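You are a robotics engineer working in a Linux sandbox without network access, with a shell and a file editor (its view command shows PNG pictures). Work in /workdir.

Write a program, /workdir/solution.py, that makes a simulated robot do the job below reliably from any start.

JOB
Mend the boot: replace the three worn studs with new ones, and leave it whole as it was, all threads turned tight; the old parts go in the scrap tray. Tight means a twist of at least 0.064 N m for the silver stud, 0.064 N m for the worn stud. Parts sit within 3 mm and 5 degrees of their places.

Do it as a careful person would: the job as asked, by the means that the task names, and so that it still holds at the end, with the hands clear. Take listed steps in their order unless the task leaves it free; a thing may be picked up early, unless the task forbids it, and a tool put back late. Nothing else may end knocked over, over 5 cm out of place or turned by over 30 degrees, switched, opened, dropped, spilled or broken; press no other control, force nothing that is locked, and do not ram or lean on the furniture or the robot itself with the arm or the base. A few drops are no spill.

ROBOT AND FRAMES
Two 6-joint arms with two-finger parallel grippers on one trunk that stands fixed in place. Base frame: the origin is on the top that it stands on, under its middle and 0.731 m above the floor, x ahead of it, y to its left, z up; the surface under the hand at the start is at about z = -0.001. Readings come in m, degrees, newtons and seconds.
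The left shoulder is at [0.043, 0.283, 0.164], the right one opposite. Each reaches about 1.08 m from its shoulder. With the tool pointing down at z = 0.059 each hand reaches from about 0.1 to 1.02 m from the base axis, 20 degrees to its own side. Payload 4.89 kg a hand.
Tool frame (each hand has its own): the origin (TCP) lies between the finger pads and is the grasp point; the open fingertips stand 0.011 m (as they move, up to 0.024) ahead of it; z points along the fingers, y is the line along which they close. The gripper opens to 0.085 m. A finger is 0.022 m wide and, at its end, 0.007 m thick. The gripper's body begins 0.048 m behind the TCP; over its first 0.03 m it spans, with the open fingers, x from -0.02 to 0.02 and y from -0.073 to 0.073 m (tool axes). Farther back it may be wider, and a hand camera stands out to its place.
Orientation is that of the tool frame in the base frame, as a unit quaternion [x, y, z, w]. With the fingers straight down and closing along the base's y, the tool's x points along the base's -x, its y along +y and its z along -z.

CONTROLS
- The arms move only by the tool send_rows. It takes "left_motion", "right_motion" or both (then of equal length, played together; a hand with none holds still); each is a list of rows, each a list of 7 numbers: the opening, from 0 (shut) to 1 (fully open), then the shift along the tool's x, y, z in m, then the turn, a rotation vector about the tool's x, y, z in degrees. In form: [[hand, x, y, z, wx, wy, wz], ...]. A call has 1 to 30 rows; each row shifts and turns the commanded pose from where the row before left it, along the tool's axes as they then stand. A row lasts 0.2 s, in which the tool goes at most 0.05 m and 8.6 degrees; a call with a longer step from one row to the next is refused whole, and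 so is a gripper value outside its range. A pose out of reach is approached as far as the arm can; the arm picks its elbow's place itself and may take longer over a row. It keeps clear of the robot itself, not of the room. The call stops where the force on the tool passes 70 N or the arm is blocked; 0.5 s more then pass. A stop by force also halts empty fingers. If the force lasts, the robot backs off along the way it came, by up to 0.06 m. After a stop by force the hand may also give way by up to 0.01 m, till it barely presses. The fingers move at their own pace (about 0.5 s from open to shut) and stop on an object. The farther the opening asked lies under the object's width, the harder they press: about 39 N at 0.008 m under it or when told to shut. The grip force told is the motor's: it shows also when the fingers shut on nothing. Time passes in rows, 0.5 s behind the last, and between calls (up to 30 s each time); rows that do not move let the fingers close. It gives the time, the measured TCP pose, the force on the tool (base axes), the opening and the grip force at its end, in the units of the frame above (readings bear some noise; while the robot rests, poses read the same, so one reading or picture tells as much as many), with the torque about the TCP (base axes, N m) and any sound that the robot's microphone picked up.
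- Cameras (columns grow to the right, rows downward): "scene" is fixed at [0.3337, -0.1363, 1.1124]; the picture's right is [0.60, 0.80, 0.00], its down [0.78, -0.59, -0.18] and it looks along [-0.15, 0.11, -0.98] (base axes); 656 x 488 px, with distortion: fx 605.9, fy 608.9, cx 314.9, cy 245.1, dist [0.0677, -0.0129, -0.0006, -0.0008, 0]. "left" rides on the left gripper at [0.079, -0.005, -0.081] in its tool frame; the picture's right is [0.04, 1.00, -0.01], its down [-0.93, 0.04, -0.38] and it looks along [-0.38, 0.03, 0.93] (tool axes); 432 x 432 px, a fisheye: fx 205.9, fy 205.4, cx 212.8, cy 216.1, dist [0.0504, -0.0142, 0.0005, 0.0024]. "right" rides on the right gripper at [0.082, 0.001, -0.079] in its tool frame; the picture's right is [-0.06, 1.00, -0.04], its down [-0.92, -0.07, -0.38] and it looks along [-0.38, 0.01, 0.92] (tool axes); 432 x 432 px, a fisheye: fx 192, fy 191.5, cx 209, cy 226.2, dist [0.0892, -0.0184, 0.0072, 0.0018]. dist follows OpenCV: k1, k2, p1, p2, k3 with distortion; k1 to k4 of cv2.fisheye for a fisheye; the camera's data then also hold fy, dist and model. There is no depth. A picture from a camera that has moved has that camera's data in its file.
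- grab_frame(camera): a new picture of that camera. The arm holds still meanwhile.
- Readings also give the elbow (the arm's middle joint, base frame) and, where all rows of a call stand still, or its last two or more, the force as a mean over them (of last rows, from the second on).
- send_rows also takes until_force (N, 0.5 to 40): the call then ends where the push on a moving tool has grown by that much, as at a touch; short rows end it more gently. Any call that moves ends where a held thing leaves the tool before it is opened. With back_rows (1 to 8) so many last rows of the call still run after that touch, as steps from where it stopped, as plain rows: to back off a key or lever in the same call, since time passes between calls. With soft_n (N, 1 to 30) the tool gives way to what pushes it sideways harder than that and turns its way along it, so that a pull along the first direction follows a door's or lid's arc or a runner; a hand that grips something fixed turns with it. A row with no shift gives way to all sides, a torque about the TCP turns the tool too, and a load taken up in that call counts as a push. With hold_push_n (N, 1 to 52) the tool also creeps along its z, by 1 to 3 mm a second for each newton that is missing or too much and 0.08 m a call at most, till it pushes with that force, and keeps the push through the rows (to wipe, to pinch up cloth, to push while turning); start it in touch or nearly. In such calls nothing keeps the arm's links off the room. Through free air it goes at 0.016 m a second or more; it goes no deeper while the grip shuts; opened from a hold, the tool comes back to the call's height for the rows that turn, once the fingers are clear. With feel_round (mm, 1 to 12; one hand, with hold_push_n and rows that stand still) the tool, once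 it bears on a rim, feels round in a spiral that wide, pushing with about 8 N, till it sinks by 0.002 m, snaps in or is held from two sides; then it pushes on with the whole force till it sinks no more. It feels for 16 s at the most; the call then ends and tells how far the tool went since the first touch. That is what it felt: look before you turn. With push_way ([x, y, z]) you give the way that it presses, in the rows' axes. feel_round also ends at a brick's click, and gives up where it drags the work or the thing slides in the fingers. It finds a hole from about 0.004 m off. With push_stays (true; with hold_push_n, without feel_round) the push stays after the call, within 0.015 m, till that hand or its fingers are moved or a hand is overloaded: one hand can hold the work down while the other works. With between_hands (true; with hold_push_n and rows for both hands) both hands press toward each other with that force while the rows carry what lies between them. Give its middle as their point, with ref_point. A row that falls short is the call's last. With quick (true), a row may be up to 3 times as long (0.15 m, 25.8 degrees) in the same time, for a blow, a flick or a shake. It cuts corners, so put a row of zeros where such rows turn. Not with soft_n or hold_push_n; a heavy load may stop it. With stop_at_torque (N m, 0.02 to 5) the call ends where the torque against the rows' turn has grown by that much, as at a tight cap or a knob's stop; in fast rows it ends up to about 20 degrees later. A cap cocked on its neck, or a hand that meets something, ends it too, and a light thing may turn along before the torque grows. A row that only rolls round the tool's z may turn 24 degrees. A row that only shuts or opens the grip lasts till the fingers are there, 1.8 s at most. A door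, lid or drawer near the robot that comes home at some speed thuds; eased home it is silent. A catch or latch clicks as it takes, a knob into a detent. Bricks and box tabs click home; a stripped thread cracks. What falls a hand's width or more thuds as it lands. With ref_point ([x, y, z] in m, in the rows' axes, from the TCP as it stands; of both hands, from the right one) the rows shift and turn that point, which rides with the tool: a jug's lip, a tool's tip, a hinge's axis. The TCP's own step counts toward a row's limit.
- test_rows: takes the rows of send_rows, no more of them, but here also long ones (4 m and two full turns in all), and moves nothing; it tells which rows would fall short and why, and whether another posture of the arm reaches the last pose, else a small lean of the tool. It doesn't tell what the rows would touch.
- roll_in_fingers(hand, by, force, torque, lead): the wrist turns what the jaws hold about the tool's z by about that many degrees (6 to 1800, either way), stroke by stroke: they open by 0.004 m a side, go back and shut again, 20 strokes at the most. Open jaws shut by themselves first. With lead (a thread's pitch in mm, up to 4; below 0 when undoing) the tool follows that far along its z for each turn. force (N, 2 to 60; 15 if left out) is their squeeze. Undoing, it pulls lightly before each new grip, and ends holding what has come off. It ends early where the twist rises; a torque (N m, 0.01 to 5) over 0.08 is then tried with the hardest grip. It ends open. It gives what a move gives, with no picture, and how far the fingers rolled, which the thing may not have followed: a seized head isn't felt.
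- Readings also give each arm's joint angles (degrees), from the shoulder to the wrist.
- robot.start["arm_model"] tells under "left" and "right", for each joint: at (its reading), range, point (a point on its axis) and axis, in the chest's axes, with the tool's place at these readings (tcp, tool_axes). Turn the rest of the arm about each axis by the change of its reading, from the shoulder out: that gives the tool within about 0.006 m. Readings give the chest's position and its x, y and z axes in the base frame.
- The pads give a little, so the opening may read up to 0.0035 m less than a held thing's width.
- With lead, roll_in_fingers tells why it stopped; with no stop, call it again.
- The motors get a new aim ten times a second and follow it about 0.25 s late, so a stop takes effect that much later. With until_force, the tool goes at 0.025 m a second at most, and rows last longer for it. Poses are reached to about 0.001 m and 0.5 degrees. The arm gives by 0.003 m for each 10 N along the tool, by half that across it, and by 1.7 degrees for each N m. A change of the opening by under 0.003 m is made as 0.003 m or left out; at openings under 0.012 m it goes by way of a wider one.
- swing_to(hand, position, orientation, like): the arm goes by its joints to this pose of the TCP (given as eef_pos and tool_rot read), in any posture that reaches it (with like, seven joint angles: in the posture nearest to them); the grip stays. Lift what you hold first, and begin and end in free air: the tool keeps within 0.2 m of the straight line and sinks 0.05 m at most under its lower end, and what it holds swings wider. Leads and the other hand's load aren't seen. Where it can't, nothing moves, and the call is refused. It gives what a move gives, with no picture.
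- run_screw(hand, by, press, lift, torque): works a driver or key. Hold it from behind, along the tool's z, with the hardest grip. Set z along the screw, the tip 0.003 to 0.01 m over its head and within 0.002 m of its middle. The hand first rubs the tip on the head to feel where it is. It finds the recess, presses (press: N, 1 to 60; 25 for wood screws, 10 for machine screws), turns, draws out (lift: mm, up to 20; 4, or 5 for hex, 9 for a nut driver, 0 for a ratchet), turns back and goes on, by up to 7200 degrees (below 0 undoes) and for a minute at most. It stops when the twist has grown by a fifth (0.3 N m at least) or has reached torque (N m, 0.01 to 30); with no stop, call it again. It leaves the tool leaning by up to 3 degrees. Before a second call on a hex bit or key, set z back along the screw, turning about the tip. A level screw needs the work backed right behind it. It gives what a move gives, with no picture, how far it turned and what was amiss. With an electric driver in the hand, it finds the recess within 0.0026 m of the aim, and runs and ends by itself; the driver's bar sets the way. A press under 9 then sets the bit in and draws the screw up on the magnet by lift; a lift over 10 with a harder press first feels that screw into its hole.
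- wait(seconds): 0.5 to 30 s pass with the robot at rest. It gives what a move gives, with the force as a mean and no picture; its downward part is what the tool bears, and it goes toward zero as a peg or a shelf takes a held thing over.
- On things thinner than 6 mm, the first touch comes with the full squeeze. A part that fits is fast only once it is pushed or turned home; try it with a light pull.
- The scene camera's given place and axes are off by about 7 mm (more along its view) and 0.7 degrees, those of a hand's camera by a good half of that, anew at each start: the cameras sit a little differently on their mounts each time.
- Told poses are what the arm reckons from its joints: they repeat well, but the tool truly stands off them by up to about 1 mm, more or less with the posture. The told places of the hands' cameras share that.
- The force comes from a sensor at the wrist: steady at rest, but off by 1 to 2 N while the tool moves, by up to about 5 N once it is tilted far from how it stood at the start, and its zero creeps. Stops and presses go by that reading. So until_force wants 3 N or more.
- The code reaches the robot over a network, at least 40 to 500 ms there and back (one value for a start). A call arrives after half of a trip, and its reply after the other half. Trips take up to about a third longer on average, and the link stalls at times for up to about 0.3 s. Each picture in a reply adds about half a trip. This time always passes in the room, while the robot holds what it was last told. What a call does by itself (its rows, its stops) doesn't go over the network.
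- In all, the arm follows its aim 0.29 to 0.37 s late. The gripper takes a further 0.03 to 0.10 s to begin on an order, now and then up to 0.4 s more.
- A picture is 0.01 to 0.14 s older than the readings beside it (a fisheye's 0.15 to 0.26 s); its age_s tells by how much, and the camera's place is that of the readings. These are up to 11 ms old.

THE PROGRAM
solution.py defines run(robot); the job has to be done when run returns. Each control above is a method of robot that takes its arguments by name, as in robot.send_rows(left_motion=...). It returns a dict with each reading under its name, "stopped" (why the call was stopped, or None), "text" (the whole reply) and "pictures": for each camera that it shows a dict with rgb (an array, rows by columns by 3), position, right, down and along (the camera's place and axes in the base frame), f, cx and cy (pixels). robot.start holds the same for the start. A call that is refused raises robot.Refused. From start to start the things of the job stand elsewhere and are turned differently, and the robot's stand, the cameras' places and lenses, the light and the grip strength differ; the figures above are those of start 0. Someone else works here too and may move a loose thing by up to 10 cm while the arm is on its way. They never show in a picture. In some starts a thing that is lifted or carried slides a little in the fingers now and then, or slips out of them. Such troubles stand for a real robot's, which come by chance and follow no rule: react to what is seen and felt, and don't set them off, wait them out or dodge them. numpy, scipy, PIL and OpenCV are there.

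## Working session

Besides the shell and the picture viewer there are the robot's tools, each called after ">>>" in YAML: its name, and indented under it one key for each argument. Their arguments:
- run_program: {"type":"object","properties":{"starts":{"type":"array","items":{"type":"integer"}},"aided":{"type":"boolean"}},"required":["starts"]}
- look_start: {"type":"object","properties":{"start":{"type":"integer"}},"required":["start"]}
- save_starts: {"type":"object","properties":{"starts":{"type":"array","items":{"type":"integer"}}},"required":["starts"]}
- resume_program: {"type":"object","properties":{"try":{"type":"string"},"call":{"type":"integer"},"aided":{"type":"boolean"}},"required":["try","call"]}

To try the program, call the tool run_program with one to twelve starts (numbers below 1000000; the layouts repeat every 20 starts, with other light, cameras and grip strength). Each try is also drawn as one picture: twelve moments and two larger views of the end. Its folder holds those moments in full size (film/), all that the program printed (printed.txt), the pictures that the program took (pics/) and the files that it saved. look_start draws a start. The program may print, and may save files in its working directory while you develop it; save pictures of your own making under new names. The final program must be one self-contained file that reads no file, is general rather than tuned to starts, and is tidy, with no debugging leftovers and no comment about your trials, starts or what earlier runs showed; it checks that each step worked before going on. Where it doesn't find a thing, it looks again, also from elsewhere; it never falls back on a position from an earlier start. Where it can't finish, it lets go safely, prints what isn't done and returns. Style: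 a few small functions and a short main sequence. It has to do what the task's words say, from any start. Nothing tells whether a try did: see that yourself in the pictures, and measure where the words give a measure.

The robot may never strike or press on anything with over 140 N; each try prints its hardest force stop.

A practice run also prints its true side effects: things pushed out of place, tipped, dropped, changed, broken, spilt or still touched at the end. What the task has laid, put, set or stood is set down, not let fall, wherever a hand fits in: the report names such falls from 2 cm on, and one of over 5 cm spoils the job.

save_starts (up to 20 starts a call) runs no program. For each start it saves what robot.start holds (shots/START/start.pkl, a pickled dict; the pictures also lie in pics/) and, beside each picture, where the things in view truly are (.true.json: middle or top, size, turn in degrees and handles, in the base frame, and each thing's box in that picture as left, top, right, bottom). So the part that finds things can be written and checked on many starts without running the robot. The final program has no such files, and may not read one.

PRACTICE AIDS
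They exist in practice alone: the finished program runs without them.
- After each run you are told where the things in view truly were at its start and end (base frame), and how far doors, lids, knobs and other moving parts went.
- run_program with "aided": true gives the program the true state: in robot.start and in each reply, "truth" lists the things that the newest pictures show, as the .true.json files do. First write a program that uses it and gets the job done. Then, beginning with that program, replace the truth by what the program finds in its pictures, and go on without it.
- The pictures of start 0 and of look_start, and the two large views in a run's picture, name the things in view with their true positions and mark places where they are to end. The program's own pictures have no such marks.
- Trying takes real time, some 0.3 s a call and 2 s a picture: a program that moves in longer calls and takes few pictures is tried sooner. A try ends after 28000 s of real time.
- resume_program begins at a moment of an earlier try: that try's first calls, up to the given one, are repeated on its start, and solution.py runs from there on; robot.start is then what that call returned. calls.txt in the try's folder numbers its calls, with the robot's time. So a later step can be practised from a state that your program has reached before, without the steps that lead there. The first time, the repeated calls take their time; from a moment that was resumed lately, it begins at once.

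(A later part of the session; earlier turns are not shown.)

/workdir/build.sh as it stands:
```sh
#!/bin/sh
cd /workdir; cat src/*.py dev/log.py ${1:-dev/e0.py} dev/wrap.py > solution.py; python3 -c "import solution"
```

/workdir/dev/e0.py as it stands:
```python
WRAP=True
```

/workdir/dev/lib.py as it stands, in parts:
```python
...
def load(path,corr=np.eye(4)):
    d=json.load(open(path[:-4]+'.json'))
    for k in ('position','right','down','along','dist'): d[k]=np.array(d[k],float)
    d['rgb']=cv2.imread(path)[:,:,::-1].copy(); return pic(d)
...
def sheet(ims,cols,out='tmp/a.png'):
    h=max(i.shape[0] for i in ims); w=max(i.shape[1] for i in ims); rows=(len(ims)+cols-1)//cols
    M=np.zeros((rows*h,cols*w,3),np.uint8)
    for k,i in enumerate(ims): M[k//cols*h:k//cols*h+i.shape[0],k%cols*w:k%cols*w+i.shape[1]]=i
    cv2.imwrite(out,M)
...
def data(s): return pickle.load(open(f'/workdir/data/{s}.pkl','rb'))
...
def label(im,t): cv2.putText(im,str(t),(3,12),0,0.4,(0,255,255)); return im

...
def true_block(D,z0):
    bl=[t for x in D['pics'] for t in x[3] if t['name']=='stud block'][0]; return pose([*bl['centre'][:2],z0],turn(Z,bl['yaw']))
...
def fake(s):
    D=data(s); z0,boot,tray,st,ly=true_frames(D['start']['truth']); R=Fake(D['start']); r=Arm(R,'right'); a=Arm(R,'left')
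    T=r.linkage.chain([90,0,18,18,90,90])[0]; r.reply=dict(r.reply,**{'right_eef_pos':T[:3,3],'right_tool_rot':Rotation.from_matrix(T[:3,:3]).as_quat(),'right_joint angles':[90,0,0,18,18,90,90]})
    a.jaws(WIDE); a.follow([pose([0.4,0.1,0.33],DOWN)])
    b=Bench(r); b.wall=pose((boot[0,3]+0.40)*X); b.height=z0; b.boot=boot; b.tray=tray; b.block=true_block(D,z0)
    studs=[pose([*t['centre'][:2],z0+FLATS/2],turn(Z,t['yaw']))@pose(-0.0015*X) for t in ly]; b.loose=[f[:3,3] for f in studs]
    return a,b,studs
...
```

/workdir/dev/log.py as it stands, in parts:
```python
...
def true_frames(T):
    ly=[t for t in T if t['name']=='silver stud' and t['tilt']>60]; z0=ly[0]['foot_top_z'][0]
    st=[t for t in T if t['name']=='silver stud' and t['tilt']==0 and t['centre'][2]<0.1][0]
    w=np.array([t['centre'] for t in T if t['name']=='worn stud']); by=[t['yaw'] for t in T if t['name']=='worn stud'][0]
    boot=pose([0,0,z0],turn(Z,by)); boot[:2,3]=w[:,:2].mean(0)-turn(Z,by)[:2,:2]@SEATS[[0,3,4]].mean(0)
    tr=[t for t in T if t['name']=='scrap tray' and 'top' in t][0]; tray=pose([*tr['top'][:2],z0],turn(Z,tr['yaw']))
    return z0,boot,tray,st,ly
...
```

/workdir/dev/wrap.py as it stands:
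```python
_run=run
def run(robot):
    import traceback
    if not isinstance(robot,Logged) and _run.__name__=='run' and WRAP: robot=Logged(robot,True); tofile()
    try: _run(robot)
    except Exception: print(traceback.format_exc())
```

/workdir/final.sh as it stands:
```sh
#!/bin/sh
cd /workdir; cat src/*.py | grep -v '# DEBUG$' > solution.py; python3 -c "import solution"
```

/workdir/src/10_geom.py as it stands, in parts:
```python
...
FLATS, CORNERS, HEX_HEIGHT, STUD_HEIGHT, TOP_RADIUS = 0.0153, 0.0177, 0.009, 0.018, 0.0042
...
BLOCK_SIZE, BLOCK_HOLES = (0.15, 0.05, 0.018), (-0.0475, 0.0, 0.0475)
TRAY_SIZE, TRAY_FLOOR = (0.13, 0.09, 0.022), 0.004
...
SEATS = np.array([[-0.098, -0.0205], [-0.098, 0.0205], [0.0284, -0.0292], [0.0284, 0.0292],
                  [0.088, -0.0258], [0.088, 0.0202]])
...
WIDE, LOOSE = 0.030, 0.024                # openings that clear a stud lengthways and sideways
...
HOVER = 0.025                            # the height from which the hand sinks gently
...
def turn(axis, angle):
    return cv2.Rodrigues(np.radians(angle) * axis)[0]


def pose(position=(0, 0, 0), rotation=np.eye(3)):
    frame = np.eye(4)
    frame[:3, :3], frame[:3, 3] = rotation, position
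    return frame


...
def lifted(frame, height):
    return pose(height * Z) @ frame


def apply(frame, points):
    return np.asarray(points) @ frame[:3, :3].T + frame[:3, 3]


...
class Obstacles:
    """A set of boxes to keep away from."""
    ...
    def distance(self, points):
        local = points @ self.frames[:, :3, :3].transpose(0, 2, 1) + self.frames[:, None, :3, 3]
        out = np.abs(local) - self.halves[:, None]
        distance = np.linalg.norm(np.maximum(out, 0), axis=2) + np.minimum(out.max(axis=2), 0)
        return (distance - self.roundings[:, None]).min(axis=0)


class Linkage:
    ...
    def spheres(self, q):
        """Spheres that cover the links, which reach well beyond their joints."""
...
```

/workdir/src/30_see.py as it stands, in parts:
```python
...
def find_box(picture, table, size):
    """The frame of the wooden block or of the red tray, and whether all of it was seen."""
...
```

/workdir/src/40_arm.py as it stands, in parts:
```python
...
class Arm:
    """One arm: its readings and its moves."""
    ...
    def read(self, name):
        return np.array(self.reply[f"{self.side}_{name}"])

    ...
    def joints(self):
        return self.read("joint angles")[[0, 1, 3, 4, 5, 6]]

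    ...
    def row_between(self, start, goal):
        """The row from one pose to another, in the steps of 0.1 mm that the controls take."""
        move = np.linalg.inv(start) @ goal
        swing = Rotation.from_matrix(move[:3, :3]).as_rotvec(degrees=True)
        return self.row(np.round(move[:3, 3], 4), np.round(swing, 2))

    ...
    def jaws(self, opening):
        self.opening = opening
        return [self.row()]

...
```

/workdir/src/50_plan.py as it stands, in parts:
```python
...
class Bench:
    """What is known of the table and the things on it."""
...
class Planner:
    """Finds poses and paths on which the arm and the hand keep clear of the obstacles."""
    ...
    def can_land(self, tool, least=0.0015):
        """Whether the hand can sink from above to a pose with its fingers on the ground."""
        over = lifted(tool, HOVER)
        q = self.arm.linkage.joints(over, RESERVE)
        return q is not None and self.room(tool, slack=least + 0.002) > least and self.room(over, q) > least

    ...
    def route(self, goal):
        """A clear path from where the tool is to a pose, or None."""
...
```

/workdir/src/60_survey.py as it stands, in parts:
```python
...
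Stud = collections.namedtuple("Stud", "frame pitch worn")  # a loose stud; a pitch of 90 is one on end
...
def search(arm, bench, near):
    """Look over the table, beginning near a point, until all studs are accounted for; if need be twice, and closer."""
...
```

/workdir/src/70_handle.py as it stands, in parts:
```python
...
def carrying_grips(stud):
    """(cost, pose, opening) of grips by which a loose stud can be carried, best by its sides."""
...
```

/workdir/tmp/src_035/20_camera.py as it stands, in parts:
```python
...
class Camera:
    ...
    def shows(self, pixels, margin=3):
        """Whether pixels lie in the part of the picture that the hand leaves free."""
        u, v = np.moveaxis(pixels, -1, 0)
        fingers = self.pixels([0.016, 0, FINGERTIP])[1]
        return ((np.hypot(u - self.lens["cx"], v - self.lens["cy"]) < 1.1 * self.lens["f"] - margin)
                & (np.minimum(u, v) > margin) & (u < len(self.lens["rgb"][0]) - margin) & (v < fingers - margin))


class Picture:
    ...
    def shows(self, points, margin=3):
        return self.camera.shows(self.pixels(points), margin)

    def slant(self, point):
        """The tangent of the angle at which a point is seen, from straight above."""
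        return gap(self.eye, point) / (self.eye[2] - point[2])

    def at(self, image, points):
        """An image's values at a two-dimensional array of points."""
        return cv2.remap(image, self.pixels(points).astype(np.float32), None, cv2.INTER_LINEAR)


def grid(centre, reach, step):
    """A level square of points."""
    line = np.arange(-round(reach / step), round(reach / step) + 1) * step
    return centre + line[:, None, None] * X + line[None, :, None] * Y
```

```bash
cd /workdir && cat > dev/e4.py <<'EOF'
def run(robot):
    r=Arm(robot,'right') if 'arm_model' in robot.start else None
    print(list(robot.start))
    st=pickle.load(open('/workdir/data/17.pkl','rb'))['start'] if r is None else None
EOF
python3 - <<'EOF'
import pickle,numpy as np
exec(open('dev/lib.py').read())
D=data(17); S=D['start']
a,b,_=fake(17)
txt=f'''
MODEL={ {k:{kk:np.array(vv).tolist() for kk,vv in v.items()} for k,v in S['arm_model'].items() if k in ('left','right')} }
def run(robot):
    robot.start.setdefault('arm_model',MODEL); robot.start['pictures']={{k:robot.grab_frame(camera=k)['pictures'][k] for k in ('left','right')}}
    r=Arm(robot,'right'); a=Arm(robot,'left'); b=Bench(r); b.height={b.height}; b.boot=np.array({b.boot.tolist()}); b.tray=np.array({b.tray.tolist()}); b.block=np.array({b.block.tolist()}); b.wall=pose(0.68*X)
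    b.height=-0.0057; b.filled=set()
    F=pose([0.162,-0.404,b.height+FLATS/2],turn(Z,10)); st=Stud(F,0,False)
    P={{o:Planner(a,b,o,F[:3,3]) for o in (LOOSE,WIDE)}}
    for c,t,o in sorted([(c,t,o) for c,t,o in carrying_grips(st) if P[o].can_land(t)],key=first):
        path=P[o].route(lifted(t,HOVER))
        if not path: continue
        path=path[::len(path)//22+1]+path[-1:]+[lifted(t,h) for h in (0.015,0.01,0.005,0,-0.003)]; a.jaws(o)
        rows=[a.row_between(s,g) for s,g in zip([a.aim]+path,path)]
        print(round(c,2),t[:3,2].round(2),len(rows),robot.test_rows(left_motion=rows)['text'][:420])
'''
open('dev/e4.py','w').write(txt)
EOF
./build.sh dev/e4.py
```

```text
(no output)
```

>>> resume_program:
  try: "042_start217"
  call: 234
  aided: true

```text
start 217: the program ran to its end; ended at 520 s after 18 calls; force stops 0; side effects: none; picture: runs/043_start217/film.png
truly, at the start (base frame, m): silver stud middle [0.184, -0.322, 0.002], turned 47.0 degrees; silver stud middle [0.345, 0.078, 0.148], turned -98.0 degrees; silver stud middle [0.279, -0.04, 0.148], turned -98.0 degrees; silver stud middle [0.271, -0.273, 0.019], turned -134.0 degrees; silver stud middle [0.183, -0.091, 0.002], turned -121.0 degrees; silver stud middle [0.32, -0.106, 0.148], turned -98.0 degrees; worn stud middle [0.305, 0.084, 0.148], turned -98.0 degrees; worn stud middle [0.337, -0.048, 0.148], turned -98.0 degrees; worn stud middle [0.274, -0.1, 0.148], turned -98.0 degrees; scrap tray top [0.374, -0.291, -0.001], turned -71.0 degrees; rugby boot middle [0.312, -0.016, 0.068], turned -98.0 degrees
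truly, at the end (base frame, m): silver stud middle [0.162, -0.404, 0.002], turned 10.0 degrees; silver stud middle [0.346, 0.078, 0.148], turned -98.0 degrees; silver stud middle [0.279, -0.04, 0.148], turned -98.0 degrees; silver stud middle [0.305, 0.084, 0.148], turned -81.0 degrees; silver stud middle [0.183, -0.091, 0.002], turned -121.0 degrees; silver stud middle [0.32, -0.106, 0.148], turned -98.0 degrees; worn stud middle [0.366, -0.273, 0.011], turned 120.0 degrees; worn stud middle [0.337, -0.048, 0.148], turned -98.0 degrees; worn stud middle [0.274, -0.1, 0.148], turned -98.0 degrees; scrap tray top [0.374, -0.291, -0.001], turned -71.0 degrees; rugby boot middle [0.312, -0.016, 0.068], turned -98.0 degrees; stud block middle [0.271, -0.273, 0.004], turned -80.0 degrees
: row 16, 17 (row 16: the arm would meet the robot's body; short by 0.011 m and 1.0 degrees; another posture of the arm reaches the last pose)
2.62 [-0.89 -0.16 -0.42] 25 left hand would fall short: row 17 (row 17: the arm would meet the robot's body; short by 0.013 m and 1.0 degrees; another posture of the arm reaches the last pose)
2.88 [-0.23 -0.11 -0.97] 19 left hand would fall short: row 14, 15, 16, 17, 18, 19 (row 14: the arm would meet the robot's body; short by 0.052 m and 0.0 degrees; another posture of the arm reaches the last pose)
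2.88 [-0.15 -0.21 -0.97] 18 left hand would fall short: row 12, 13, 14, 15, 16, 17, 18 (row 12: the arm would meet the other arm; short by 0.1 m and 0.0 degrees; no clear posture reaches the last pose from here; it does with the tool turned by [-6.0, 29.0, -5.0] degrees about the base axes)
2.88 [-0.26  0.02 -0.97] 22 left hand would fall short: row 16, 17, 18, 19, 20, 21, 22 (row 16: the arm would meet the robot's body; short by 0.055 m and 0.0 degrees; no clear posture reaches the last pose from here)
3.25 [-0.45 -0.21 -0.87] 20 left hand would fall short: row 13, 14, 15, 16 (row 13: the arm would meet the robot's body; short by 0.01 m and 2.0 degrees; another posture of the arm reaches the last pose)
3.25 [-0.38 -0.32 -0.87] 18 left hand would fall short: row 11, 12, 13, 14, 15, 16, 17, 18 (row 11: the arm would meet the robot's body; short by 0.005 m and 1.0 degrees; another posture of the arm reaches the last pose)
3.25 [-0.5   0.04 -0.87] 21 left hand would fall short: row 14, 15, 16, 17, 18, 19, 20, 21 (row 14: the arm would meet the robot's body; short by 0.021 m and 6.0 degrees; another posture of the arm reaches the last pose)
3.62 [-0.7   0.06 -0.71] 25 left hand would fall short: row 17 (row 17: the arm would meet the robot's body; short by 0.022 m and 1.0 degrees; another posture of the arm reaches the last pose)
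3.62 [-0.64 -0.3  -0.71] 25 left hand would fall short: row 17 (row 17: the arm would meet the robot's body; short by 0.012 m and 1.0 degrees; another posture of the arm reaches the last pose)
3.62 [-0.7   0.06 -0.71] 21 left hand would fall short: row 15, 16, 17, 18, 19, 20, 21 (row 15: the arm would meet the robot's body; short by 0.022 m and 6.0 degrees; another posture of the arm reaches the last pose)
3.88 [-0.74 -0.35 -0.57] 25 left hand would fall short: row 17 (row 17: the arm would meet the robot's body; short by 0.012 m and 1.0 degrees; another posture of the arm reaches the last pose)
```

```bash
cd /workdir && cut -c1-260 runs/043_start217/printed.txt | head -6; ls runs/*/t.pkl; python3 - <<'EOF'
import pickle
s=pickle.load(open('shots/17/start.pkl','rb'))
print([ (k) for k in s]); print(s['text'][:1500])
EOF
```

```text
1.38 [-0.25 -0.04 -0.97] 21 left hand would fall short: row 15, 16, 17, 18, 19, 20, 21 (row 15: the arm would meet the robot's body; short by 0.053 m and 0.0 degrees; no clear posture reaches the last pose from here; it does with the tool turned by [-12.0, 9.0
1.75 [-0.49 -0.09 -0.87] 20 left hand would fall short: row 14, 15, 16, 17, 18 (row 14: the arm would meet the robot's body; short by 0.016 m and 4.0 degrees; another posture of the arm reaches the last pose)
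2.12 [-0.7  -0.12 -0.71] 20 left hand would fall short: row 14, 15, 16, 17, 18, 19, 20 (row 14: the arm would meet the robot's body; short by 0.017 m and 4.0 degrees; another posture of the arm reaches the last pose)
2.12 [-0.7  -0.12 -0.71] 25 left hand would fall short: row 17 (row 17: the arm would meet the robot's body; short by 0.017 m and 1.0 degrees; another posture of the arm reaches the last pose)
2.38 [-0.81 -0.14 -0.57] 25 left hand would fall short: row 16, 17 (row 16: the arm would meet the robot's body; short by 0.011 m and 1.0 degrees; another posture of the arm reaches the last pose)
2.62 [-0.89 -0.16 -0.42] 25 left hand would fall short: row 17 (row 17: the arm would meet the robot's body; short by 0.013 m and 1.0 degrees; another posture of the arm reaches the last pose)
runs/024_start18/t.pkl
['stopped', 'text', 'clock', 'left_eef_pos', 'left_tool_rot', 'left_ft_force', 'left_wrist_torque', 'left_gripper_width', 'left_finger_force', 'left_joint angles', 'left_elbow', 'right_eef_pos', 'right_tool_rot', 'right_ft_force', 'right_wrist_torque', 'right_gripper_width', 'right_finger_force', 'right_joint angles', 'right_elbow', 'chest position', 'chest axes', 'pictures', 'arm_model']
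clock: 0.0
left_eef_pos: [0.5609, -0.0077, 0.3485]
left_tool_rot: [0.001, 1.0, 0.0, 0.0]
left_ft_force: [0.0, 0.1, -0.1]
left_wrist_torque: [-0.01, 0.01, -0.01]
left_gripper_width: 0.0852
left_finger_force: 0.0
left_joint angles: [28.7, 21.2, 0.0, 64.4, 85.6, 89.9, 28.7]
left_elbow: [0.1921, 0.34, 0.5601]
right_eef_pos: [0.5744, -0.5374, 0.3964]
right_tool_rot: [0.001, 1.0, 0.0, 0.0]
right_ft_force: [-0.2, 0.2, -0.2]
right_wrist_torque: [-0.02, -0.03, 0.0]
right_gripper_width: 0.0852
right_finger_force: 0.1
right_joint angles: [-27.5, 2.9, 0.0, 79.8, 82.7, 90.0, -27.5]
right_elbow: [0.0819, -0.424, 0.5881]
chest position: [0.0001, -0.0001, 0.1641]
chest axes: [[1.0, -0.0004, 0.0], [0.0004, 1.0, 0.0], [0.0, 0.0, 1.0]]
```

```bash
cd /workdir && python3 - <<'EOF'
s=open('dev/e4.py').read()
s=s[:s.index("        print(round(c,2)")]
s+='''        txt=robot.test_rows(left_motion=rows)['text']
        import re
        k=int(re.search(r'row (\\d+)',txt).group(1))-1
        T=path[k]; q=a.linkage.joints(T); links=a.linkage.spheres(q); H=P[o].hand; S=np.vstack([np.c_[apply(T,H[:,:3]),H[:,3]],links])
        D=np.array([Obstacles([bx]).distance(S[:,:3])-S[:,3] for bx in b.fixed[:15]])
        print(round(c,2),k,T[:3,3],q.round(),re.search(r'short by (\\S+)',txt).group(1),[(int(i),int(D[i].argmin())-len(H),round(float(D[i].min()),3),S[D[i].argmin(),:3].round(2).tolist()) for i in np.argsort(D.min(1))[:2]])
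'''
open('dev/e5.py','w').write(s)
EOF
./build.sh dev/e5.py
```

```text
(no output)
```

>>> resume_program:
  try: "042_start217"
  call: 234
  aided: true

```text
start 217: the program ran to its end; ended at 520 s after 18 calls; force stops 0; side effects: none; picture: runs/044_start217/film.png
truly, at the start (base frame, m): silver stud middle [0.184, -0.322, 0.002], turned 47.0 degrees; silver stud middle [0.345, 0.078, 0.148], turned -98.0 degrees; silver stud middle [0.279, -0.04, 0.148], turned -98.0 degrees; silver stud middle [0.271, -0.273, 0.019], turned -134.0 degrees; silver stud middle [0.183, -0.091, 0.002], turned -121.0 degrees; silver stud middle [0.32, -0.106, 0.148], turned -98.0 degrees; worn stud middle [0.305, 0.084, 0.148], turned -98.0 degrees; worn stud middle [0.337, -0.048, 0.148], turned -98.0 degrees; worn stud middle [0.274, -0.1, 0.148], turned -98.0 degrees; scrap tray top [0.374, -0.291, -0.001], turned -71.0 degrees; rugby boot middle [0.312, -0.016, 0.068], turned -98.0 degrees
truly, at the end (base frame, m): silver stud middle [0.162, -0.404, 0.002], turned 10.0 degrees; silver stud middle [0.346, 0.078, 0.148], turned -98.0 degrees; silver stud middle [0.279, -0.04, 0.148], turned -98.0 degrees; silver stud middle [0.305, 0.084, 0.148], turned -81.0 degrees; silver stud middle [0.183, -0.091, 0.002], turned -121.0 degrees; silver stud middle [0.32, -0.106, 0.148], turned -98.0 degrees; worn stud middle [0.366, -0.273, 0.011], turned 120.0 degrees; worn stud middle [0.337, -0.048, 0.148], turned -98.0 degrees; worn stud middle [0.274, -0.1, 0.148], turned -98.0 degrees; scrap tray top [0.374, -0.291, -0.001], turned -71.0 degrees; rugby boot middle [0.312, -0.016, 0.068], turned -98.0 degrees; stud block middle [0.271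, -0.273, 0.004], turned -80.0 degrees
1.38 14 [ 0.1648 -0.4035  0.045 ] [  69.   55.   54.  106.   75. -101.] 0.053 [(9, -5, 0.006, [0.14, -0.39, 0.15]), (10, -30, 0.02, [0.15, -0.39, 0.03])]
1.75 13 [ 0.1679 -0.403   0.0453] [  65.   56.   53.  101.   61. -107.] 0.016 [(10, -30, 0.021, [0.15, -0.39, 0.03]), (9, -30, 0.024, [0.15, -0.39, 0.03])]
2.12 13 [ 0.1708 -0.4024  0.0438] [  61.   59.   51.   92.   48. -115.] 0.017 [(10, -30, 0.022, [0.15, -0.39, 0.03]), (9, -30, 0.024, [0.15, -0.39, 0.03])]
2.12 16 [ 0.1708 -0.4024  0.0438] [61. 59. 51. 92. 48. 65.] 0.017 [(10, -25, 0.022, [0.15, -0.39, 0.03]), (9, -25, 0.024, [0.15, -0.39, 0.03])]
2.38 15 [ 0.1773 -0.3988  0.0466] [59. 62. 48. 84. 40. 57.] 0.011 [(9, -28, 0.03, [0.16, -0.42, 0.04]), (10, -28, 0.03, [0.16, -0.42, 0.04])]
2.62 16 [ 0.1764 -0.4015  0.0393] [58. 67. 42. 70. 33. 46.] 0.013 [(10, -25, 0.026, [0.15, -0.39, 0.04]), (9, -25, 0.027, [0.15, -0.39, 0.04])]
2.88 13 [ 0.1646 -0.4028  0.045 ] [ 69.  53.  59. 113.  75. -86.] 0.052 [(9, -5, 0.002, [0.13, -0.4, 0.15]), (10, -30, 0.016, [0.15, -0.39, 0.03])]
2.88 11 [ 0.1649 -0.4026  0.045 ] [ 70.  50.  67. 125.  78. -54.] 0.1 [(9, -5, 0.003, [0.14, -0.42, 0.15]), (10, -30, 0.011, [0.14, -0.4, 0.03])]
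2.88 15 [ 0.1648 -0.4042  0.045 ] [  69.   57.   48.   99.   76. -116.] 0.055 [(9, -3, 0.002, [0.14, -0.42, 0.15]), (10, -27, 0.017, [0.15, -0.42, 0.03])]
3.25 12 [ 0.1674 -0.4015  0.0453] [ 65.  52.  64. 115.  60. -90.] 0.01 [(10, -30, 0.017, [0.15, -0.39, 0.03]), (9, -30, 0.02, [0.15, -0.39, 0.03])]
3.25 10 [ 0.1732 -0.3959  0.0802] [ 64.  46.  71. 126.  62. -71.] 0.005 [(9, -30, 0.023, [0.15, -0.39, 0.07]), (10, -30, 0.038, [0.15, -0.39, 0.07])]
3.25 13 [ 0.168  -0.4045  0.0453] [  66.   62.   40.   86.   64. -123.] 0.021 [(10, -27, 0.017, [0.15, -0.42, 0.03]), (9, -27, 0.02, [0.15, -0.42, 0.03])]
3.62 16 [ 0.1709 -0.4048  0.0438] [63. 70. 28. 69. 53. 48.] 0.022 [(10, -28, 0.019, [0.15, -0.42, 0.03]), (9, -28, 0.02, [0.15, -0.42, 0.03])]
3.62 16 [ 0.1701 -0.4002  0.0438] [ 61.  54.  66. 115.  45.  84.] 0.012 [(10, -25, 0.018, [0.15, -0.39, 0.03]), (9, -25, 0.02, [0.15, -0.39, 0.03])]
3.62 14 [ 0.1709 -0.4048  0.0438] [  63.   70.   28.   69.   53. -132.] 0.022 [(10, -27, 0.019, [0.15, -0.42, 0.03]), (9, -27, 0.02, [0.15, -0.42, 0.03])]
3.88 16 [ 0.1719 -0.3994  0.0419] [ 59.  55.  67. 113.  36.  79.] 0.012 [(10, -25, 0.02, [0.15, -0.39, 0.04]), (9, -25, 0.02, [0.15, -0.39, 0.04])]
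```

```bash
cd /workdir && ./final.sh && cat > tmp/t4.py <<'EOF'
exec(open('dev/lib.py').read())
def stats(p,F,size,z):
    pts=apply(F,np.array([[[x,y,z] for x in np.linspace(-0.46,0.46,30)*size[0]] for y in np.linspace(-0.44,0.44,20)*size[1]]))
    if not p.shows(pts).all(): return None
    w,y=p.at(p.warm,pts),p.at(p.yellow,pts); m=w>0.3
    if m.mean()<0.8: return None
    return np.r_[np.percentile(w[m],[3,50,97]),np.percentile((y/w)[m],[3,50,97]),np.percentile((np.expm1(y)/np.expm1(w))[m],[3,50,97])]
R={'scrap tray':{},'stud block':{}}
for d in sorted(glob.glob('shots/*'),key=lambda d:int(d[6:])):
    for c in ('left','right'):
        T=json.load(open(f'{d}/pics/000_{c}.true.json'))['things']; p=load(f'{d}/pics/000_{c}.png')
        for t in T:
            if t['name'] in R and 'centre' in t:
                size=TRAY_SIZE if 'tray' in t['name'] else BLOCK_SIZE
                s=stats(p,pose(t['centre'],turn(Z,t['yaw'])),size,0.004)
                if s is not None: R[t['name']][d]=s
for k,v in R.items():
    A=np.array(list(v.values())); print(k,len(A)); print(np.percentile(A,[0,5,50,95,100],axis=0).round(2))
p=load('runs/042_start223/pics/100_left.png'); print(stats(p,pose([0.345,-0.199,0.007],turn(Z,-91)),TRAY_SIZE,0.004).round(2))
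EOF
python3 tmp/t4.py; ls shots | wc -l; nproc
```

```text
scrap tray 41
[[ 0.43  0.67  0.92 -0.26 -0.21 -0.18 -0.15 -0.13 -0.1 ]
 [ 0.48  0.73  0.95 -0.23 -0.17 -0.12 -0.13 -0.1  -0.07]
 [ 0.6   0.86  1.33 -0.04 -0.01  0.04 -0.02 -0.    0.02]
 [ 0.81  1.04  1.8   0.15  0.18  0.28  0.1   0.12  0.14]
 [ 0.92  1.13  2.1   0.19  0.25  0.33  0.14  0.17  0.18]]
stud block 4
[[0.34 0.42 0.47 0.53 0.57 0.6  0.47 0.5  0.53]
 [0.34 0.44 0.49 0.53 0.57 0.6  0.47 0.5  0.53]
 [0.38 0.56 0.63 0.55 0.59 0.61 0.5  0.53 0.55]
 [0.44 0.57 0.65 0.58 0.64 0.66 0.53 0.57 0.59]
 [0.45 0.57 0.65 0.58 0.64 0.66 0.53 0.58 0.6 ]]
[0.66 0.91 2.11 0.19 0.23 0.41 0.14 0.16 0.19]
80
2
```

```bash
cd /workdir && cat > tmp/t5.py <<'EOF'
exec(open('tmp/t4.py').read().split('R={')[0])
R={TRAY_SIZE:{},BLOCK_SIZE:{}}
for d in sorted(glob.glob('runs/0[2-4]*')):
    s=d.split('start')[1]
    F=sorted(glob.glob(d+'/pics/*_left.png'),key=lambda f:int(f.split('/')[-1].split('_')[0]))
    for size in R:
        if s in R[size]: continue
        for f in F[:30][::-1]:
            if json.load(open(f[:-4]+'.json'))['position'][2]>0.22: continue
            p=load(f); fr,whole=find_box(p,-0.005,size)
            if whole and p.slant(fr[:3,3])<0.3:
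                v=stats(p,fr,size,0.012)
                if v is not None: R[size][s]=v; break
for k,v in R.items():
    A=np.array(list(v.values())); print(k,len(A)); print(np.percentile(A,[0,5,50,95,100],axis=0).round(2)); K=list(v); print([K[i] for i in A[:,0].argsort()[:4]],[K[i] for i in A[:,7].argsort()[[0,1,-2,-1]]])
EOF
python3 tmp/t5.py; du -sh runs; df -h . | tail -1
```

```text
(0.13, 0.09, 0.022) 77
[[ 0.41  0.61  0.94 -0.37 -0.32 -0.26 -0.25 -0.2  -0.14]
 [ 0.48  0.64  1.05 -0.28 -0.23 -0.18 -0.21 -0.15 -0.1 ]
 [ 0.59  0.8   1.41 -0.05  0.    0.06 -0.04  0.    0.03]
 [ 0.74  1.    2.    0.14  0.18  0.32  0.1   0.11  0.15]
 [ 0.88  1.12  2.55  0.17  0.22  0.37  0.13  0.14  0.18]]
['59', '13', '222', '114'] ['21', '13', '18', '223']
(0.15, 0.05, 0.018) 72
[[0.3  0.37 0.43 0.43 0.47 0.51 0.38 0.41 0.46]
 [0.35 0.4  0.45 0.47 0.52 0.55 0.41 0.45 0.49]
 [0.44 0.5  0.56 0.56 0.6  0.63 0.49 0.54 0.58]
 [0.55 0.61 0.67 0.67 0.71 0.76 0.61 0.66 0.72]
 [0.55 0.62 0.69 0.71 0.76 0.81 0.66 0.73 0.78]]
['34', '221', '219', '59'] ['21', '220', '1', '221']
4.6G	runs
/dev/vda        252G  6.7G   75G   9% /
```

>>> save_starts:
  starts: [300,301,302,303,304,305,306,307,308,309,310,311,312,313,314,315,316,317,318,319]

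```text
shots/300: start.pkl, pics/000_scene.true.json, pics/000_right.true.json, pics/000_left.true.json
shots/301: start.pkl, pics/000_scene.true.json, pics/000_right.true.json, pics/000_left.true.json
shots/302: start.pkl, pics/000_scene.true.json, pics/000_right.true.json, pics/000_left.true.json
shots/303: start.pkl, pics/000_scene.true.json, pics/000_right.true.json, pics/000_left.true.json
shots/304: start.pkl, pics/000_scene.true.json, pics/000_right.true.json, pics/000_left.true.json
shots/305: start.pkl, pics/000_scene.true.json, pics/000_right.true.json, pics/000_left.true.json
shots/306: start.pkl, pics/000_scene.true.json, pics/000_right.true.json, pics/000_left.true.json
shots/307: start.pkl, pics/000_scene.true.json, pics/000_right.true.json, pics/000_left.true.json
shots/308: start.pkl, pics/000_scene.true.json, pics/000_right.true.json, pics/000_left.true.json
shots/309: start.pkl, pics/000_scene.true.json, pics/000_right.true.json, pics/000_left.true.json
shots/310: start.pkl, pics/000_scene.true.json, pics/000_right.true.json, pics/000_left.true.json
shots/311: start.pkl, pics/000_scene.true.json, pics/000_right.true.json, pics/000_left.true.json
shots/312: start.pkl, pics/000_scene.true.json, pics/000_right.true.json, pics/000_left.true.json
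shots/313: start.pkl, pics/000_scene.true.json, pics/000_right.true.json, pics/000_left.true.json
shots/314: start.pkl, pics/000_scene.true.json, pics/000_right.true.json, pics/000_left.true.json
shots/315: start.pkl, pics/000_scene.true.json, pics/000_right.true.json, pics/000_left.true.json
shots/316: start.pkl, pics/000_scene.true.json, pics/000_right.true.json, pics/000_left.true.json
shots/317: start.pkl, pics/000_scene.true.json, pics/000_right.true.json, pics/000_left.true.json
shots/318: start.pkl, pics/000_scene.true.json, pics/000_right.true.json, pics/000_left.true.json
shots/319: start.pkl, pics/000_scene.true.json, pics/000_right.true.json, pics/000_left.true.json
```

>>> save_starts:
  starts: [320,321,322,323,324,325,326,327,328,329,330,331,332,333,334,335,336,337,338,339]

```text
shots/320: start.pkl, pics/000_scene.true.json, pics/000_right.true.json, pics/000_left.true.json
shots/321: start.pkl, pics/000_scene.true.json, pics/000_right.true.json, pics/000_left.true.json
shots/322: start.pkl, pics/000_scene.true.json, pics/000_right.true.json, pics/000_left.true.json
shots/323: start.pkl, pics/000_scene.true.json, pics/000_right.true.json, pics/000_left.true.json
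shots/324: start.pkl, pics/000_scene.true.json, pics/000_right.true.json, pics/000_left.true.json
shots/325: start.pkl, pics/000_scene.true.json, pics/000_right.true.json, pics/000_left.true.json
shots/326: start.pkl, pics/000_scene.true.json, pics/000_right.true.json, pics/000_left.true.json
shots/327: start.pkl, pics/000_scene.true.json, pics/000_right.true.json, pics/000_left.true.json
shots/328: start.pkl, pics/000_scene.true.json, pics/000_right.true.json, pics/000_left.true.json
shots/329: start.pkl, pics/000_scene.true.json, pics/000_right.true.json, pics/000_left.true.json
shots/330: start.pkl, pics/000_scene.true.json, pics/000_right.true.json, pics/000_left.true.json
shots/331: start.pkl, pics/000_scene.true.json, pics/000_right.true.json, pics/000_left.true.json
shots/332: start.pkl, pics/000_scene.true.json, pics/000_right.true.json, pics/000_left.true.json
shots/333: start.pkl, pics/000_scene.true.json, pics/000_right.true.json, pics/000_left.true.json
shots/334: start.pkl, pics/000_scene.true.json, pics/000_right.true.json, pics/000_left.true.json
shots/335: start.pkl, pics/000_scene.true.json, pics/000_right.true.json, pics/000_left.true.json
shots/336: start.pkl, pics/000_scene.true.json, pics/000_right.true.json, pics/000_left.true.json
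shots/337: start.pkl, pics/000_scene.true.json, pics/000_right.true.json, pics/000_left.true.json
shots/338: start.pkl, pics/000_scene.true.json, pics/000_right.true.json, pics/000_left.true.json
shots/339: start.pkl, pics/000_scene.true.json, pics/000_right.true.json, pics/000_left.true.json
```

>>> save_starts:
  starts: [340,341,342,343,344,345,346,347,348,349,350,351,352,353,354,355,356,357,358,359]

```text
shots/340: start.pkl, pics/000_scene.true.json, pics/000_right.true.json, pics/000_left.true.json
shots/341: start.pkl, pics/000_scene.true.json, pics/000_right.true.json, pics/000_left.true.json
shots/342: start.pkl, pics/000_scene.true.json, pics/000_right.true.json, pics/000_left.true.json
shots/343: start.pkl, pics/000_scene.true.json, pics/000_right.true.json, pics/000_left.true.json
shots/344: start.pkl, pics/000_scene.true.json, pics/000_right.true.json, pics/000_left.true.json
shots/345: start.pkl, pics/000_scene.true.json, pics/000_right.true.json, pics/000_left.true.json
shots/346: start.pkl, pics/000_scene.true.json, pics/000_right.true.json, pics/000_left.true.json
shots/347: start.pkl, pics/000_scene.true.json, pics/000_right.true.json, pics/000_left.true.json
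shots/348: start.pkl, pics/000_scene.true.json, pics/000_right.true.json, pics/000_left.true.json
shots/349: start.pkl, pics/000_scene.true.json, pics/000_right.true.json, pics/000_left.true.json
shots/350: start.pkl, pics/000_scene.true.json, pics/000_right.true.json, pics/000_left.true.json
shots/351: start.pkl, pics/000_scene.true.json, pics/000_right.true.json, pics/000_left.true.json
shots/352: start.pkl, pics/000_scene.true.json, pics/000_right.true.json, pics/000_left.true.json
shots/353: start.pkl, pics/000_scene.true.json, pics/000_right.true.json, pics/000_left.true.json
shots/354: start.pkl, pics/000_scene.true.json, pics/000_right.true.json, pics/000_left.true.json
shots/355: start.pkl, pics/000_scene.true.json, pics/000_right.true.json, pics/000_left.true.json
shots/356: start.pkl, pics/000_scene.true.json, pics/000_right.true.json, pics/000_left.true.json
shots/357: start.pkl, pics/000_scene.true.json, pics/000_right.true.json, pics/000_left.true.json
shots/358: start.pkl, pics/000_scene.true.json, pics/000_right.true.json, pics/000_left.true.json
shots/359: start.pkl, pics/000_scene.true.json, pics/000_right.true.json, pics/000_left.true.json
```

>>> save_starts:
  starts: [360,361,362,363,364,365,366,367,368,369,370,371,372,373,374,375,376,377,378,379]

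```text
shots/360: start.pkl, pics/000_scene.true.json, pics/000_right.true.json, pics/000_left.true.json
shots/361: start.pkl, pics/000_scene.true.json, pics/000_right.true.json, pics/000_left.true.json
shots/362: start.pkl, pics/000_scene.true.json, pics/000_right.true.json, pics/000_left.true.json
shots/363: start.pkl, pics/000_scene.true.json, pics/000_right.true.json, pics/000_left.true.json
shots/364: start.pkl, pics/000_scene.true.json, pics/000_right.true.json, pics/000_left.true.json
shots/365: start.pkl, pics/000_scene.true.json, pics/000_right.true.json, pics/000_left.true.json
shots/366: start.pkl, pics/000_scene.true.json, pics/000_right.true.json, pics/000_left.true.json
shots/367: start.pkl, pics/000_scene.true.json, pics/000_right.true.json, pics/000_left.true.json
shots/368: start.pkl, pics/000_scene.true.json, pics/000_right.true.json, pics/000_left.true.json
shots/369: start.pkl, pics/000_scene.true.json, pics/000_right.true.json, pics/000_left.true.json
shots/370: start.pkl, pics/000_scene.true.json, pics/000_right.true.json, pics/000_left.true.json
shots/371: start.pkl, pics/000_scene.true.json, pics/000_right.true.json, pics/000_left.true.json
shots/372: start.pkl, pics/000_scene.true.json, pics/000_right.true.json, pics/000_left.true.json
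shots/373: start.pkl, pics/000_scene.true.json, pics/000_right.true.json, pics/000_left.true.json
shots/374: start.pkl, pics/000_scene.true.json, pics/000_right.true.json, pics/000_left.true.json
shots/375: start.pkl, pics/000_scene.true.json, pics/000_right.true.json, pics/000_left.true.json
shots/376: start.pkl, pics/000_scene.true.json, pics/000_right.true.json, pics/000_left.true.json
shots/377: start.pkl, pics/000_scene.true.json, pics/000_right.true.json, pics/000_left.true.json
shots/378: start.pkl, pics/000_scene.true.json, pics/000_right.true.json, pics/000_left.true.json
shots/379: start.pkl, pics/000_scene.true.json, pics/000_right.true.json, pics/000_left.true.json
```

>>> save_starts:
  starts: [380,381,382,383,384,385,386,387,388,389,390,391,392,393,394,395,396,397,398,399]

```text
shots/380: start.pkl, pics/000_scene.true.json, pics/000_right.true.json, pics/000_left.true.json
shots/381: start.pkl, pics/000_scene.true.json, pics/000_right.true.json, pics/000_left.true.json
shots/382: start.pkl, pics/000_scene.true.json, pics/000_right.true.json, pics/000_left.true.json
shots/383: start.pkl, pics/000_scene.true.json, pics/000_right.true.json, pics/000_left.true.json
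shots/384: start.pkl, pics/000_scene.true.json, pics/000_right.true.json, pics/000_left.true.json
shots/385: start.pkl, pics/000_scene.true.json, pics/000_right.true.json, pics/000_left.true.json
shots/386: start.pkl, pics/000_scene.true.json, pics/000_right.true.json, pics/000_left.true.json
shots/387: start.pkl, pics/000_scene.true.json, pics/000_right.true.json, pics/000_left.true.json
shots/388: start.pkl, pics/000_scene.true.json, pics/000_right.true.json, pics/000_left.true.json
shots/389: start.pkl, pics/000_scene.true.json, pics/000_right.true.json, pics/000_left.true.json
shots/390: start.pkl, pics/000_scene.true.json, pics/000_right.true.json, pics/000_left.true.json
shots/391: start.pkl, pics/000_scene.true.json, pics/000_right.true.json, pics/000_left.true.json
shots/392: start.pkl, pics/000_scene.true.json, pics/000_right.true.json, pics/000_left.true.json
shots/393: start.pkl, pics/000_scene.true.json, pics/000_right.true.json, pics/000_left.true.json
shots/394: start.pkl, pics/000_scene.true.json, pics/000_right.true.json, pics/000_left.true.json
shots/395: start.pkl, pics/000_scene.true.json, pics/000_right.true.json, pics/000_left.true.json
shots/396: start.pkl, pics/000_scene.true.json, pics/000_right.true.json, pics/000_left.true.json
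shots/397: start.pkl, pics/000_scene.true.json, pics/000_right.true.json, pics/000_left.true.json
shots/398: start.pkl, pics/000_scene.true.json, pics/000_right.true.json, pics/000_left.true.json
shots/399: start.pkl, pics/000_scene.true.json, pics/000_right.true.json, pics/000_left.true.json
```

>>> save_starts:
  starts: [400,401,402,403,404,405,406,407,408,409,410,411,412,413,414,415,416,417,418,419]

```text
shots/400: start.pkl, pics/000_scene.true.json, pics/000_right.true.json, pics/000_left.true.json
shots/401: start.pkl, pics/000_scene.true.json, pics/000_right.true.json, pics/000_left.true.json
shots/402: start.pkl, pics/000_scene.true.json, pics/000_right.true.json, pics/000_left.true.json
shots/403: start.pkl, pics/000_scene.true.json, pics/000_right.true.json, pics/000_left.true.json
shots/404: start.pkl, pics/000_scene.true.json, pics/000_right.true.json, pics/000_left.true.json
shots/405: start.pkl, pics/000_scene.true.json, pics/000_right.true.json, pics/000_left.true.json
shots/406: start.pkl, pics/000_scene.true.json, pics/000_right.true.json, pics/000_left.true.json
shots/407: start.pkl, pics/000_scene.true.json, pics/000_right.true.json, pics/000_left.true.json
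shots/408: start.pkl, pics/000_scene.true.json, pics/000_right.true.json, pics/000_left.true.json
shots/409: start.pkl, pics/000_scene.true.json, pics/000_right.true.json, pics/000_left.true.json
shots/410: start.pkl, pics/000_scene.true.json, pics/000_right.true.json, pics/000_left.true.json
shots/411: start.pkl, pics/000_scene.true.json, pics/000_right.true.json, pics/000_left.true.json
shots/412: start.pkl, pics/000_scene.true.json, pics/000_right.true.json, pics/000_left.true.json
shots/413: start.pkl, pics/000_scene.true.json, pics/000_right.true.json, pics/000_left.true.json
shots/414: start.pkl, pics/000_scene.true.json, pics/000_right.true.json, pics/000_left.true.json
shots/415: start.pkl, pics/000_scene.true.json, pics/000_right.true.json, pics/000_left.true.json
shots/416: start.pkl, pics/000_scene.true.json, pics/000_right.true.json, pics/000_left.true.json
shots/417: start.pkl, pics/000_scene.true.json, pics/000_right.true.json, pics/000_left.true.json
shots/418: start.pkl, pics/000_scene.true.json, pics/000_right.true.json, pics/000_left.true.json
shots/419: start.pkl, pics/000_scene.true.json, pics/000_right.true.json, pics/000_left.true.json
```

>>> save_starts:
  starts: [420,421,422,423,424,425,426,427,428,429,430,431,432,433,434,435,436,437,438,439]

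```text
shots/420: start.pkl, pics/000_scene.true.json, pics/000_right.true.json, pics/000_left.true.json
shots/421: start.pkl, pics/000_scene.true.json, pics/000_right.true.json, pics/000_left.true.json
shots/422: start.pkl, pics/000_scene.true.json, pics/000_right.true.json, pics/000_left.true.json
shots/423: start.pkl, pics/000_scene.true.json, pics/000_right.true.json, pics/000_left.true.json
shots/424: start.pkl, pics/000_scene.true.json, pics/000_right.true.json, pics/000_left.true.json
shots/425: start.pkl, pics/000_scene.true.json, pics/000_right.true.json, pics/000_left.true.json
shots/426: start.pkl, pics/000_scene.true.json, pics/000_right.true.json, pics/000_left.true.json
shots/427: start.pkl, pics/000_scene.true.json, pics/000_right.true.json, pics/000_left.true.json
shots/428: start.pkl, pics/000_scene.true.json, pics/000_right.true.json, pics/000_left.true.json
shots/429: start.pkl, pics/000_scene.true.json, pics/000_right.true.json, pics/000_left.true.json
shots/430: start.pkl, pics/000_scene.true.json, pics/000_right.true.json, pics/000_left.true.json
shots/431: start.pkl, pics/000_scene.true.json, pics/000_right.true.json, pics/000_left.true.json
shots/432: start.pkl, pics/000_scene.true.json, pics/000_right.true.json, pics/000_left.true.json
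shots/433: start.pkl, pics/000_scene.true.json, pics/000_right.true.json, pics/000_left.true.json
shots/434: start.pkl, pics/000_scene.true.json, pics/000_right.true.json, pics/000_left.true.json
shots/435: start.pkl, pics/000_scene.true.json, pics/000_right.true.json, pics/000_left.true.json
shots/436: start.pkl, pics/000_scene.true.json, pics/000_right.true.json, pics/000_left.true.json
shots/437: start.pkl, pics/000_scene.true.json, pics/000_right.true.json, pics/000_left.true.json
shots/438: start.pkl, pics/000_scene.true.json, pics/000_right.true.json, pics/000_left.true.json
shots/439: start.pkl, pics/000_scene.true.json, pics/000_right.true.json, pics/000_left.true.json
```

```bash
cd /workdir && cat > dev/screen.py <<'EOF'
exec(open('dev/lib.py').read())
LAY={}
for s in range(20):
    D=data(s); z0,boot,tray,st,ly=true_frames(D['start']['truth']); LAY[s]=z0,boot,tray,true_block(D,z0)
rows={}
for d in sorted(glob.glob('shots/*'),key=lambda d:int(d[6:])):
    s=int(d[6:]); z0,boot,tray,block=LAY[s%20]
    c=json.load(open(f'{d}/pics/000_scene.json')); rgb=cv2.imread(f'{d}/pics/000_scene.png')[:,:,::-1].astype(np.float32)
    Rm=np.array([c['right'],c['down'],c['along']]); K=np.array([[c['f'],0,c['cx']],[0,c.get('fy',c['f']),c['cy']],[0,0,1]])
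    def at(P):
        P=(np.array(P,float).reshape(-1,3)-c['position'])@Rm.T
        uv=cv2.projectPoints(P,np.zeros(3),np.zeros(3),K,np.array(c.get('dist',[0]*5),float))[0]
        return np.log(cv2.remap(rgb,uv.astype(np.float32),None,cv2.INTER_LINEAR)[:,0]+8)
    tab=np.median(at(grid(np.array([0.3,-0.1,z0]),0.25,0.01)),0)
    def col(F,hx,hy,z,q=50):
        L=at(apply(F,[[x,y,z] for x in np.linspace(-hx,hx,12) for y in np.linspace(-hy,hy,6)]))-tab
        w=L[:,0]-L[:,2]; L=np.median(L[w>=np.percentile(w,q)],0); w,y=L[0]-L[2],L[1]-L[2]
        return w,np.expm1(y)/np.expm1(w),L.mean()
    l=cv2.imread(f'{d}/pics/000_left.png')[40:250,80:350].astype(np.float32); g=l.mean(2)
    noise=np.median(np.abs(g-cv2.medianBlur(g,5)))/np.median(g)
    e1=np.percentile(np.hypot(*np.gradient(cv2.GaussianBlur(g,(0,0),0.4))),99.7); e2=np.percentile(np.hypot(*np.gradient(cv2.GaussianBlur(g,(0,0),2))),99.7)
    wl=[]
    for i in (0,3,4):
        L=at(grid(apply(boot,[*SEATS[i],0.155]),0.02,0.001))-tab; v=L[:,0]-L[:,2]-L.mean(1); wl.append(np.percentile(v,95))
    rows[s]=[*col(block,0.06,0.012,0.018),*col(tray,0.04,0.02,0.005,10),*col(boot,0.11,0.015,0.14,30)[::2],max(wl),np.median(g),noise,e1/e2,np.log(np.median(l[...,2])/np.median(l[...,0])),json.load(open(f'{d}/pics/000_left.json'))['f']]
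N='blockwarm blockhue blocklight traywarm trayhue traylight solewarm solelight worn bright noise sharp cast f'.split()
S=np.array(list(rows)); A=np.array(list(rows.values()))
A[(A[:,0]<0.22),0:3]=np.nan; A[A[:,3]<0.3,3:6]=np.nan; A[A[:,7]<0.1,6:9]=np.nan
for j,n in enumerate(N):
    o=np.argsort(A[:,j])[:np.isfinite(A[:,j]).sum()]; print(n,len(o),'med %.3g'%np.nanmedian(A[:,j]),'|',' '.join(f'{S[i]}:{A[i,j]:.3g}' for i in o[:4]),'|',' '.join(f'{S[i]}:{A[i,j]:.3g}' for i in o[-4:]))
EOF
python3 dev/screen.py 2>&1 | grep -v Warn
```

```text
blockwarm 219 med 0.602 | 430:0.419 354:0.445 381:0.449 303:0.469 | 70:0.736 356:0.737 399:0.754 63:0.782
blockhue 219 med 0.519 | 74:0.42 436:0.426 90:0.426 317:0.429 | 406:0.607 302:0.622 1:0.626 402:0.699
blocklight 219 med -0.161 | 83:-0.423 423:-0.405 304:-0.398 76:-0.384 | 354:0.0523 347:0.0787 379:0.079 60:0.143
traywarm 220 med 0.919 | 319:0.643 359:0.645 390:0.662 303:0.69 | 17:1.35 394:1.35 341:1.48 377:1.5
trayhue 220 med 0.0346 | 44:-0.166 75:-0.165 390:-0.145 71:-0.141 | 384:0.15 355:0.151 351:0.159 86:0.16
traylight 220 med -0.524 | 394:-0.876 373:-0.874 311:-0.855 414:-0.825 | 342:-0.239 303:-0.23 381:-0.195 390:-0.017
solewarm 220 med 0.0938 | 390:-0.47 303:-0.067 381:-0.0581 402:-0.0251 | 341:0.126 56:0.13 311:0.131 63:0.143
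solelight 220 med 0.32 | 344:0.118 304:0.118 373:0.141 309:0.147 | 335:0.515 303:0.519 381:0.633 390:0.886
worn 220 med 1.58 | 390:0.515 437:0.729 354:1.06 368:1.1 | 16:2.03 344:2.11 384:2.11 438:2.11
bright 220 med 158 | 383:80.7 391:115 321:116 314:119 | 313:211 353:222 327:224 429:226
noise 220 med 0.00499 | 429:0.00147 353:0.0015 313:0.00158 319:0.0017 | 364:0.0112 391:0.0116 303:0.0119 383:0.0165
sharp 220 med 2.15 | 314:1.47 357:1.49 361:1.59 345:1.61 | 326:2.71 325:2.73 96:2.76 341:2.93
cast 220 med 0 | 4:-0.288 42:-0.181 382:-0.168 307:-0.157 | 58:0.169 400:0.172 383:0.175 410:0.192
f 220 med 191 | 307:169 80:171 309:172 433:173 | 91:207 77:208 94:209 362:211
```

```bash
cd /workdir && python3 - <<'EOF'
exec(open('dev/lib.py').read())
ims=[]
for s in (430,354,381,303,383,429,327,353,314,390,402,437):
    a=cv2.resize(cv2.imread(f'shots/{s}/pics/000_scene.png'),(290,216),interpolation=cv2.INTER_AREA); b=cv2.resize(cv2.imread(f'shots/{s}/pics/000_left.png'),(216,216),interpolation=cv2.INTER_AREA)
    ims.append(label(np.hstack([a,b]),s))
sheet(ims,3)
EOF
```

```text
(no output)
```

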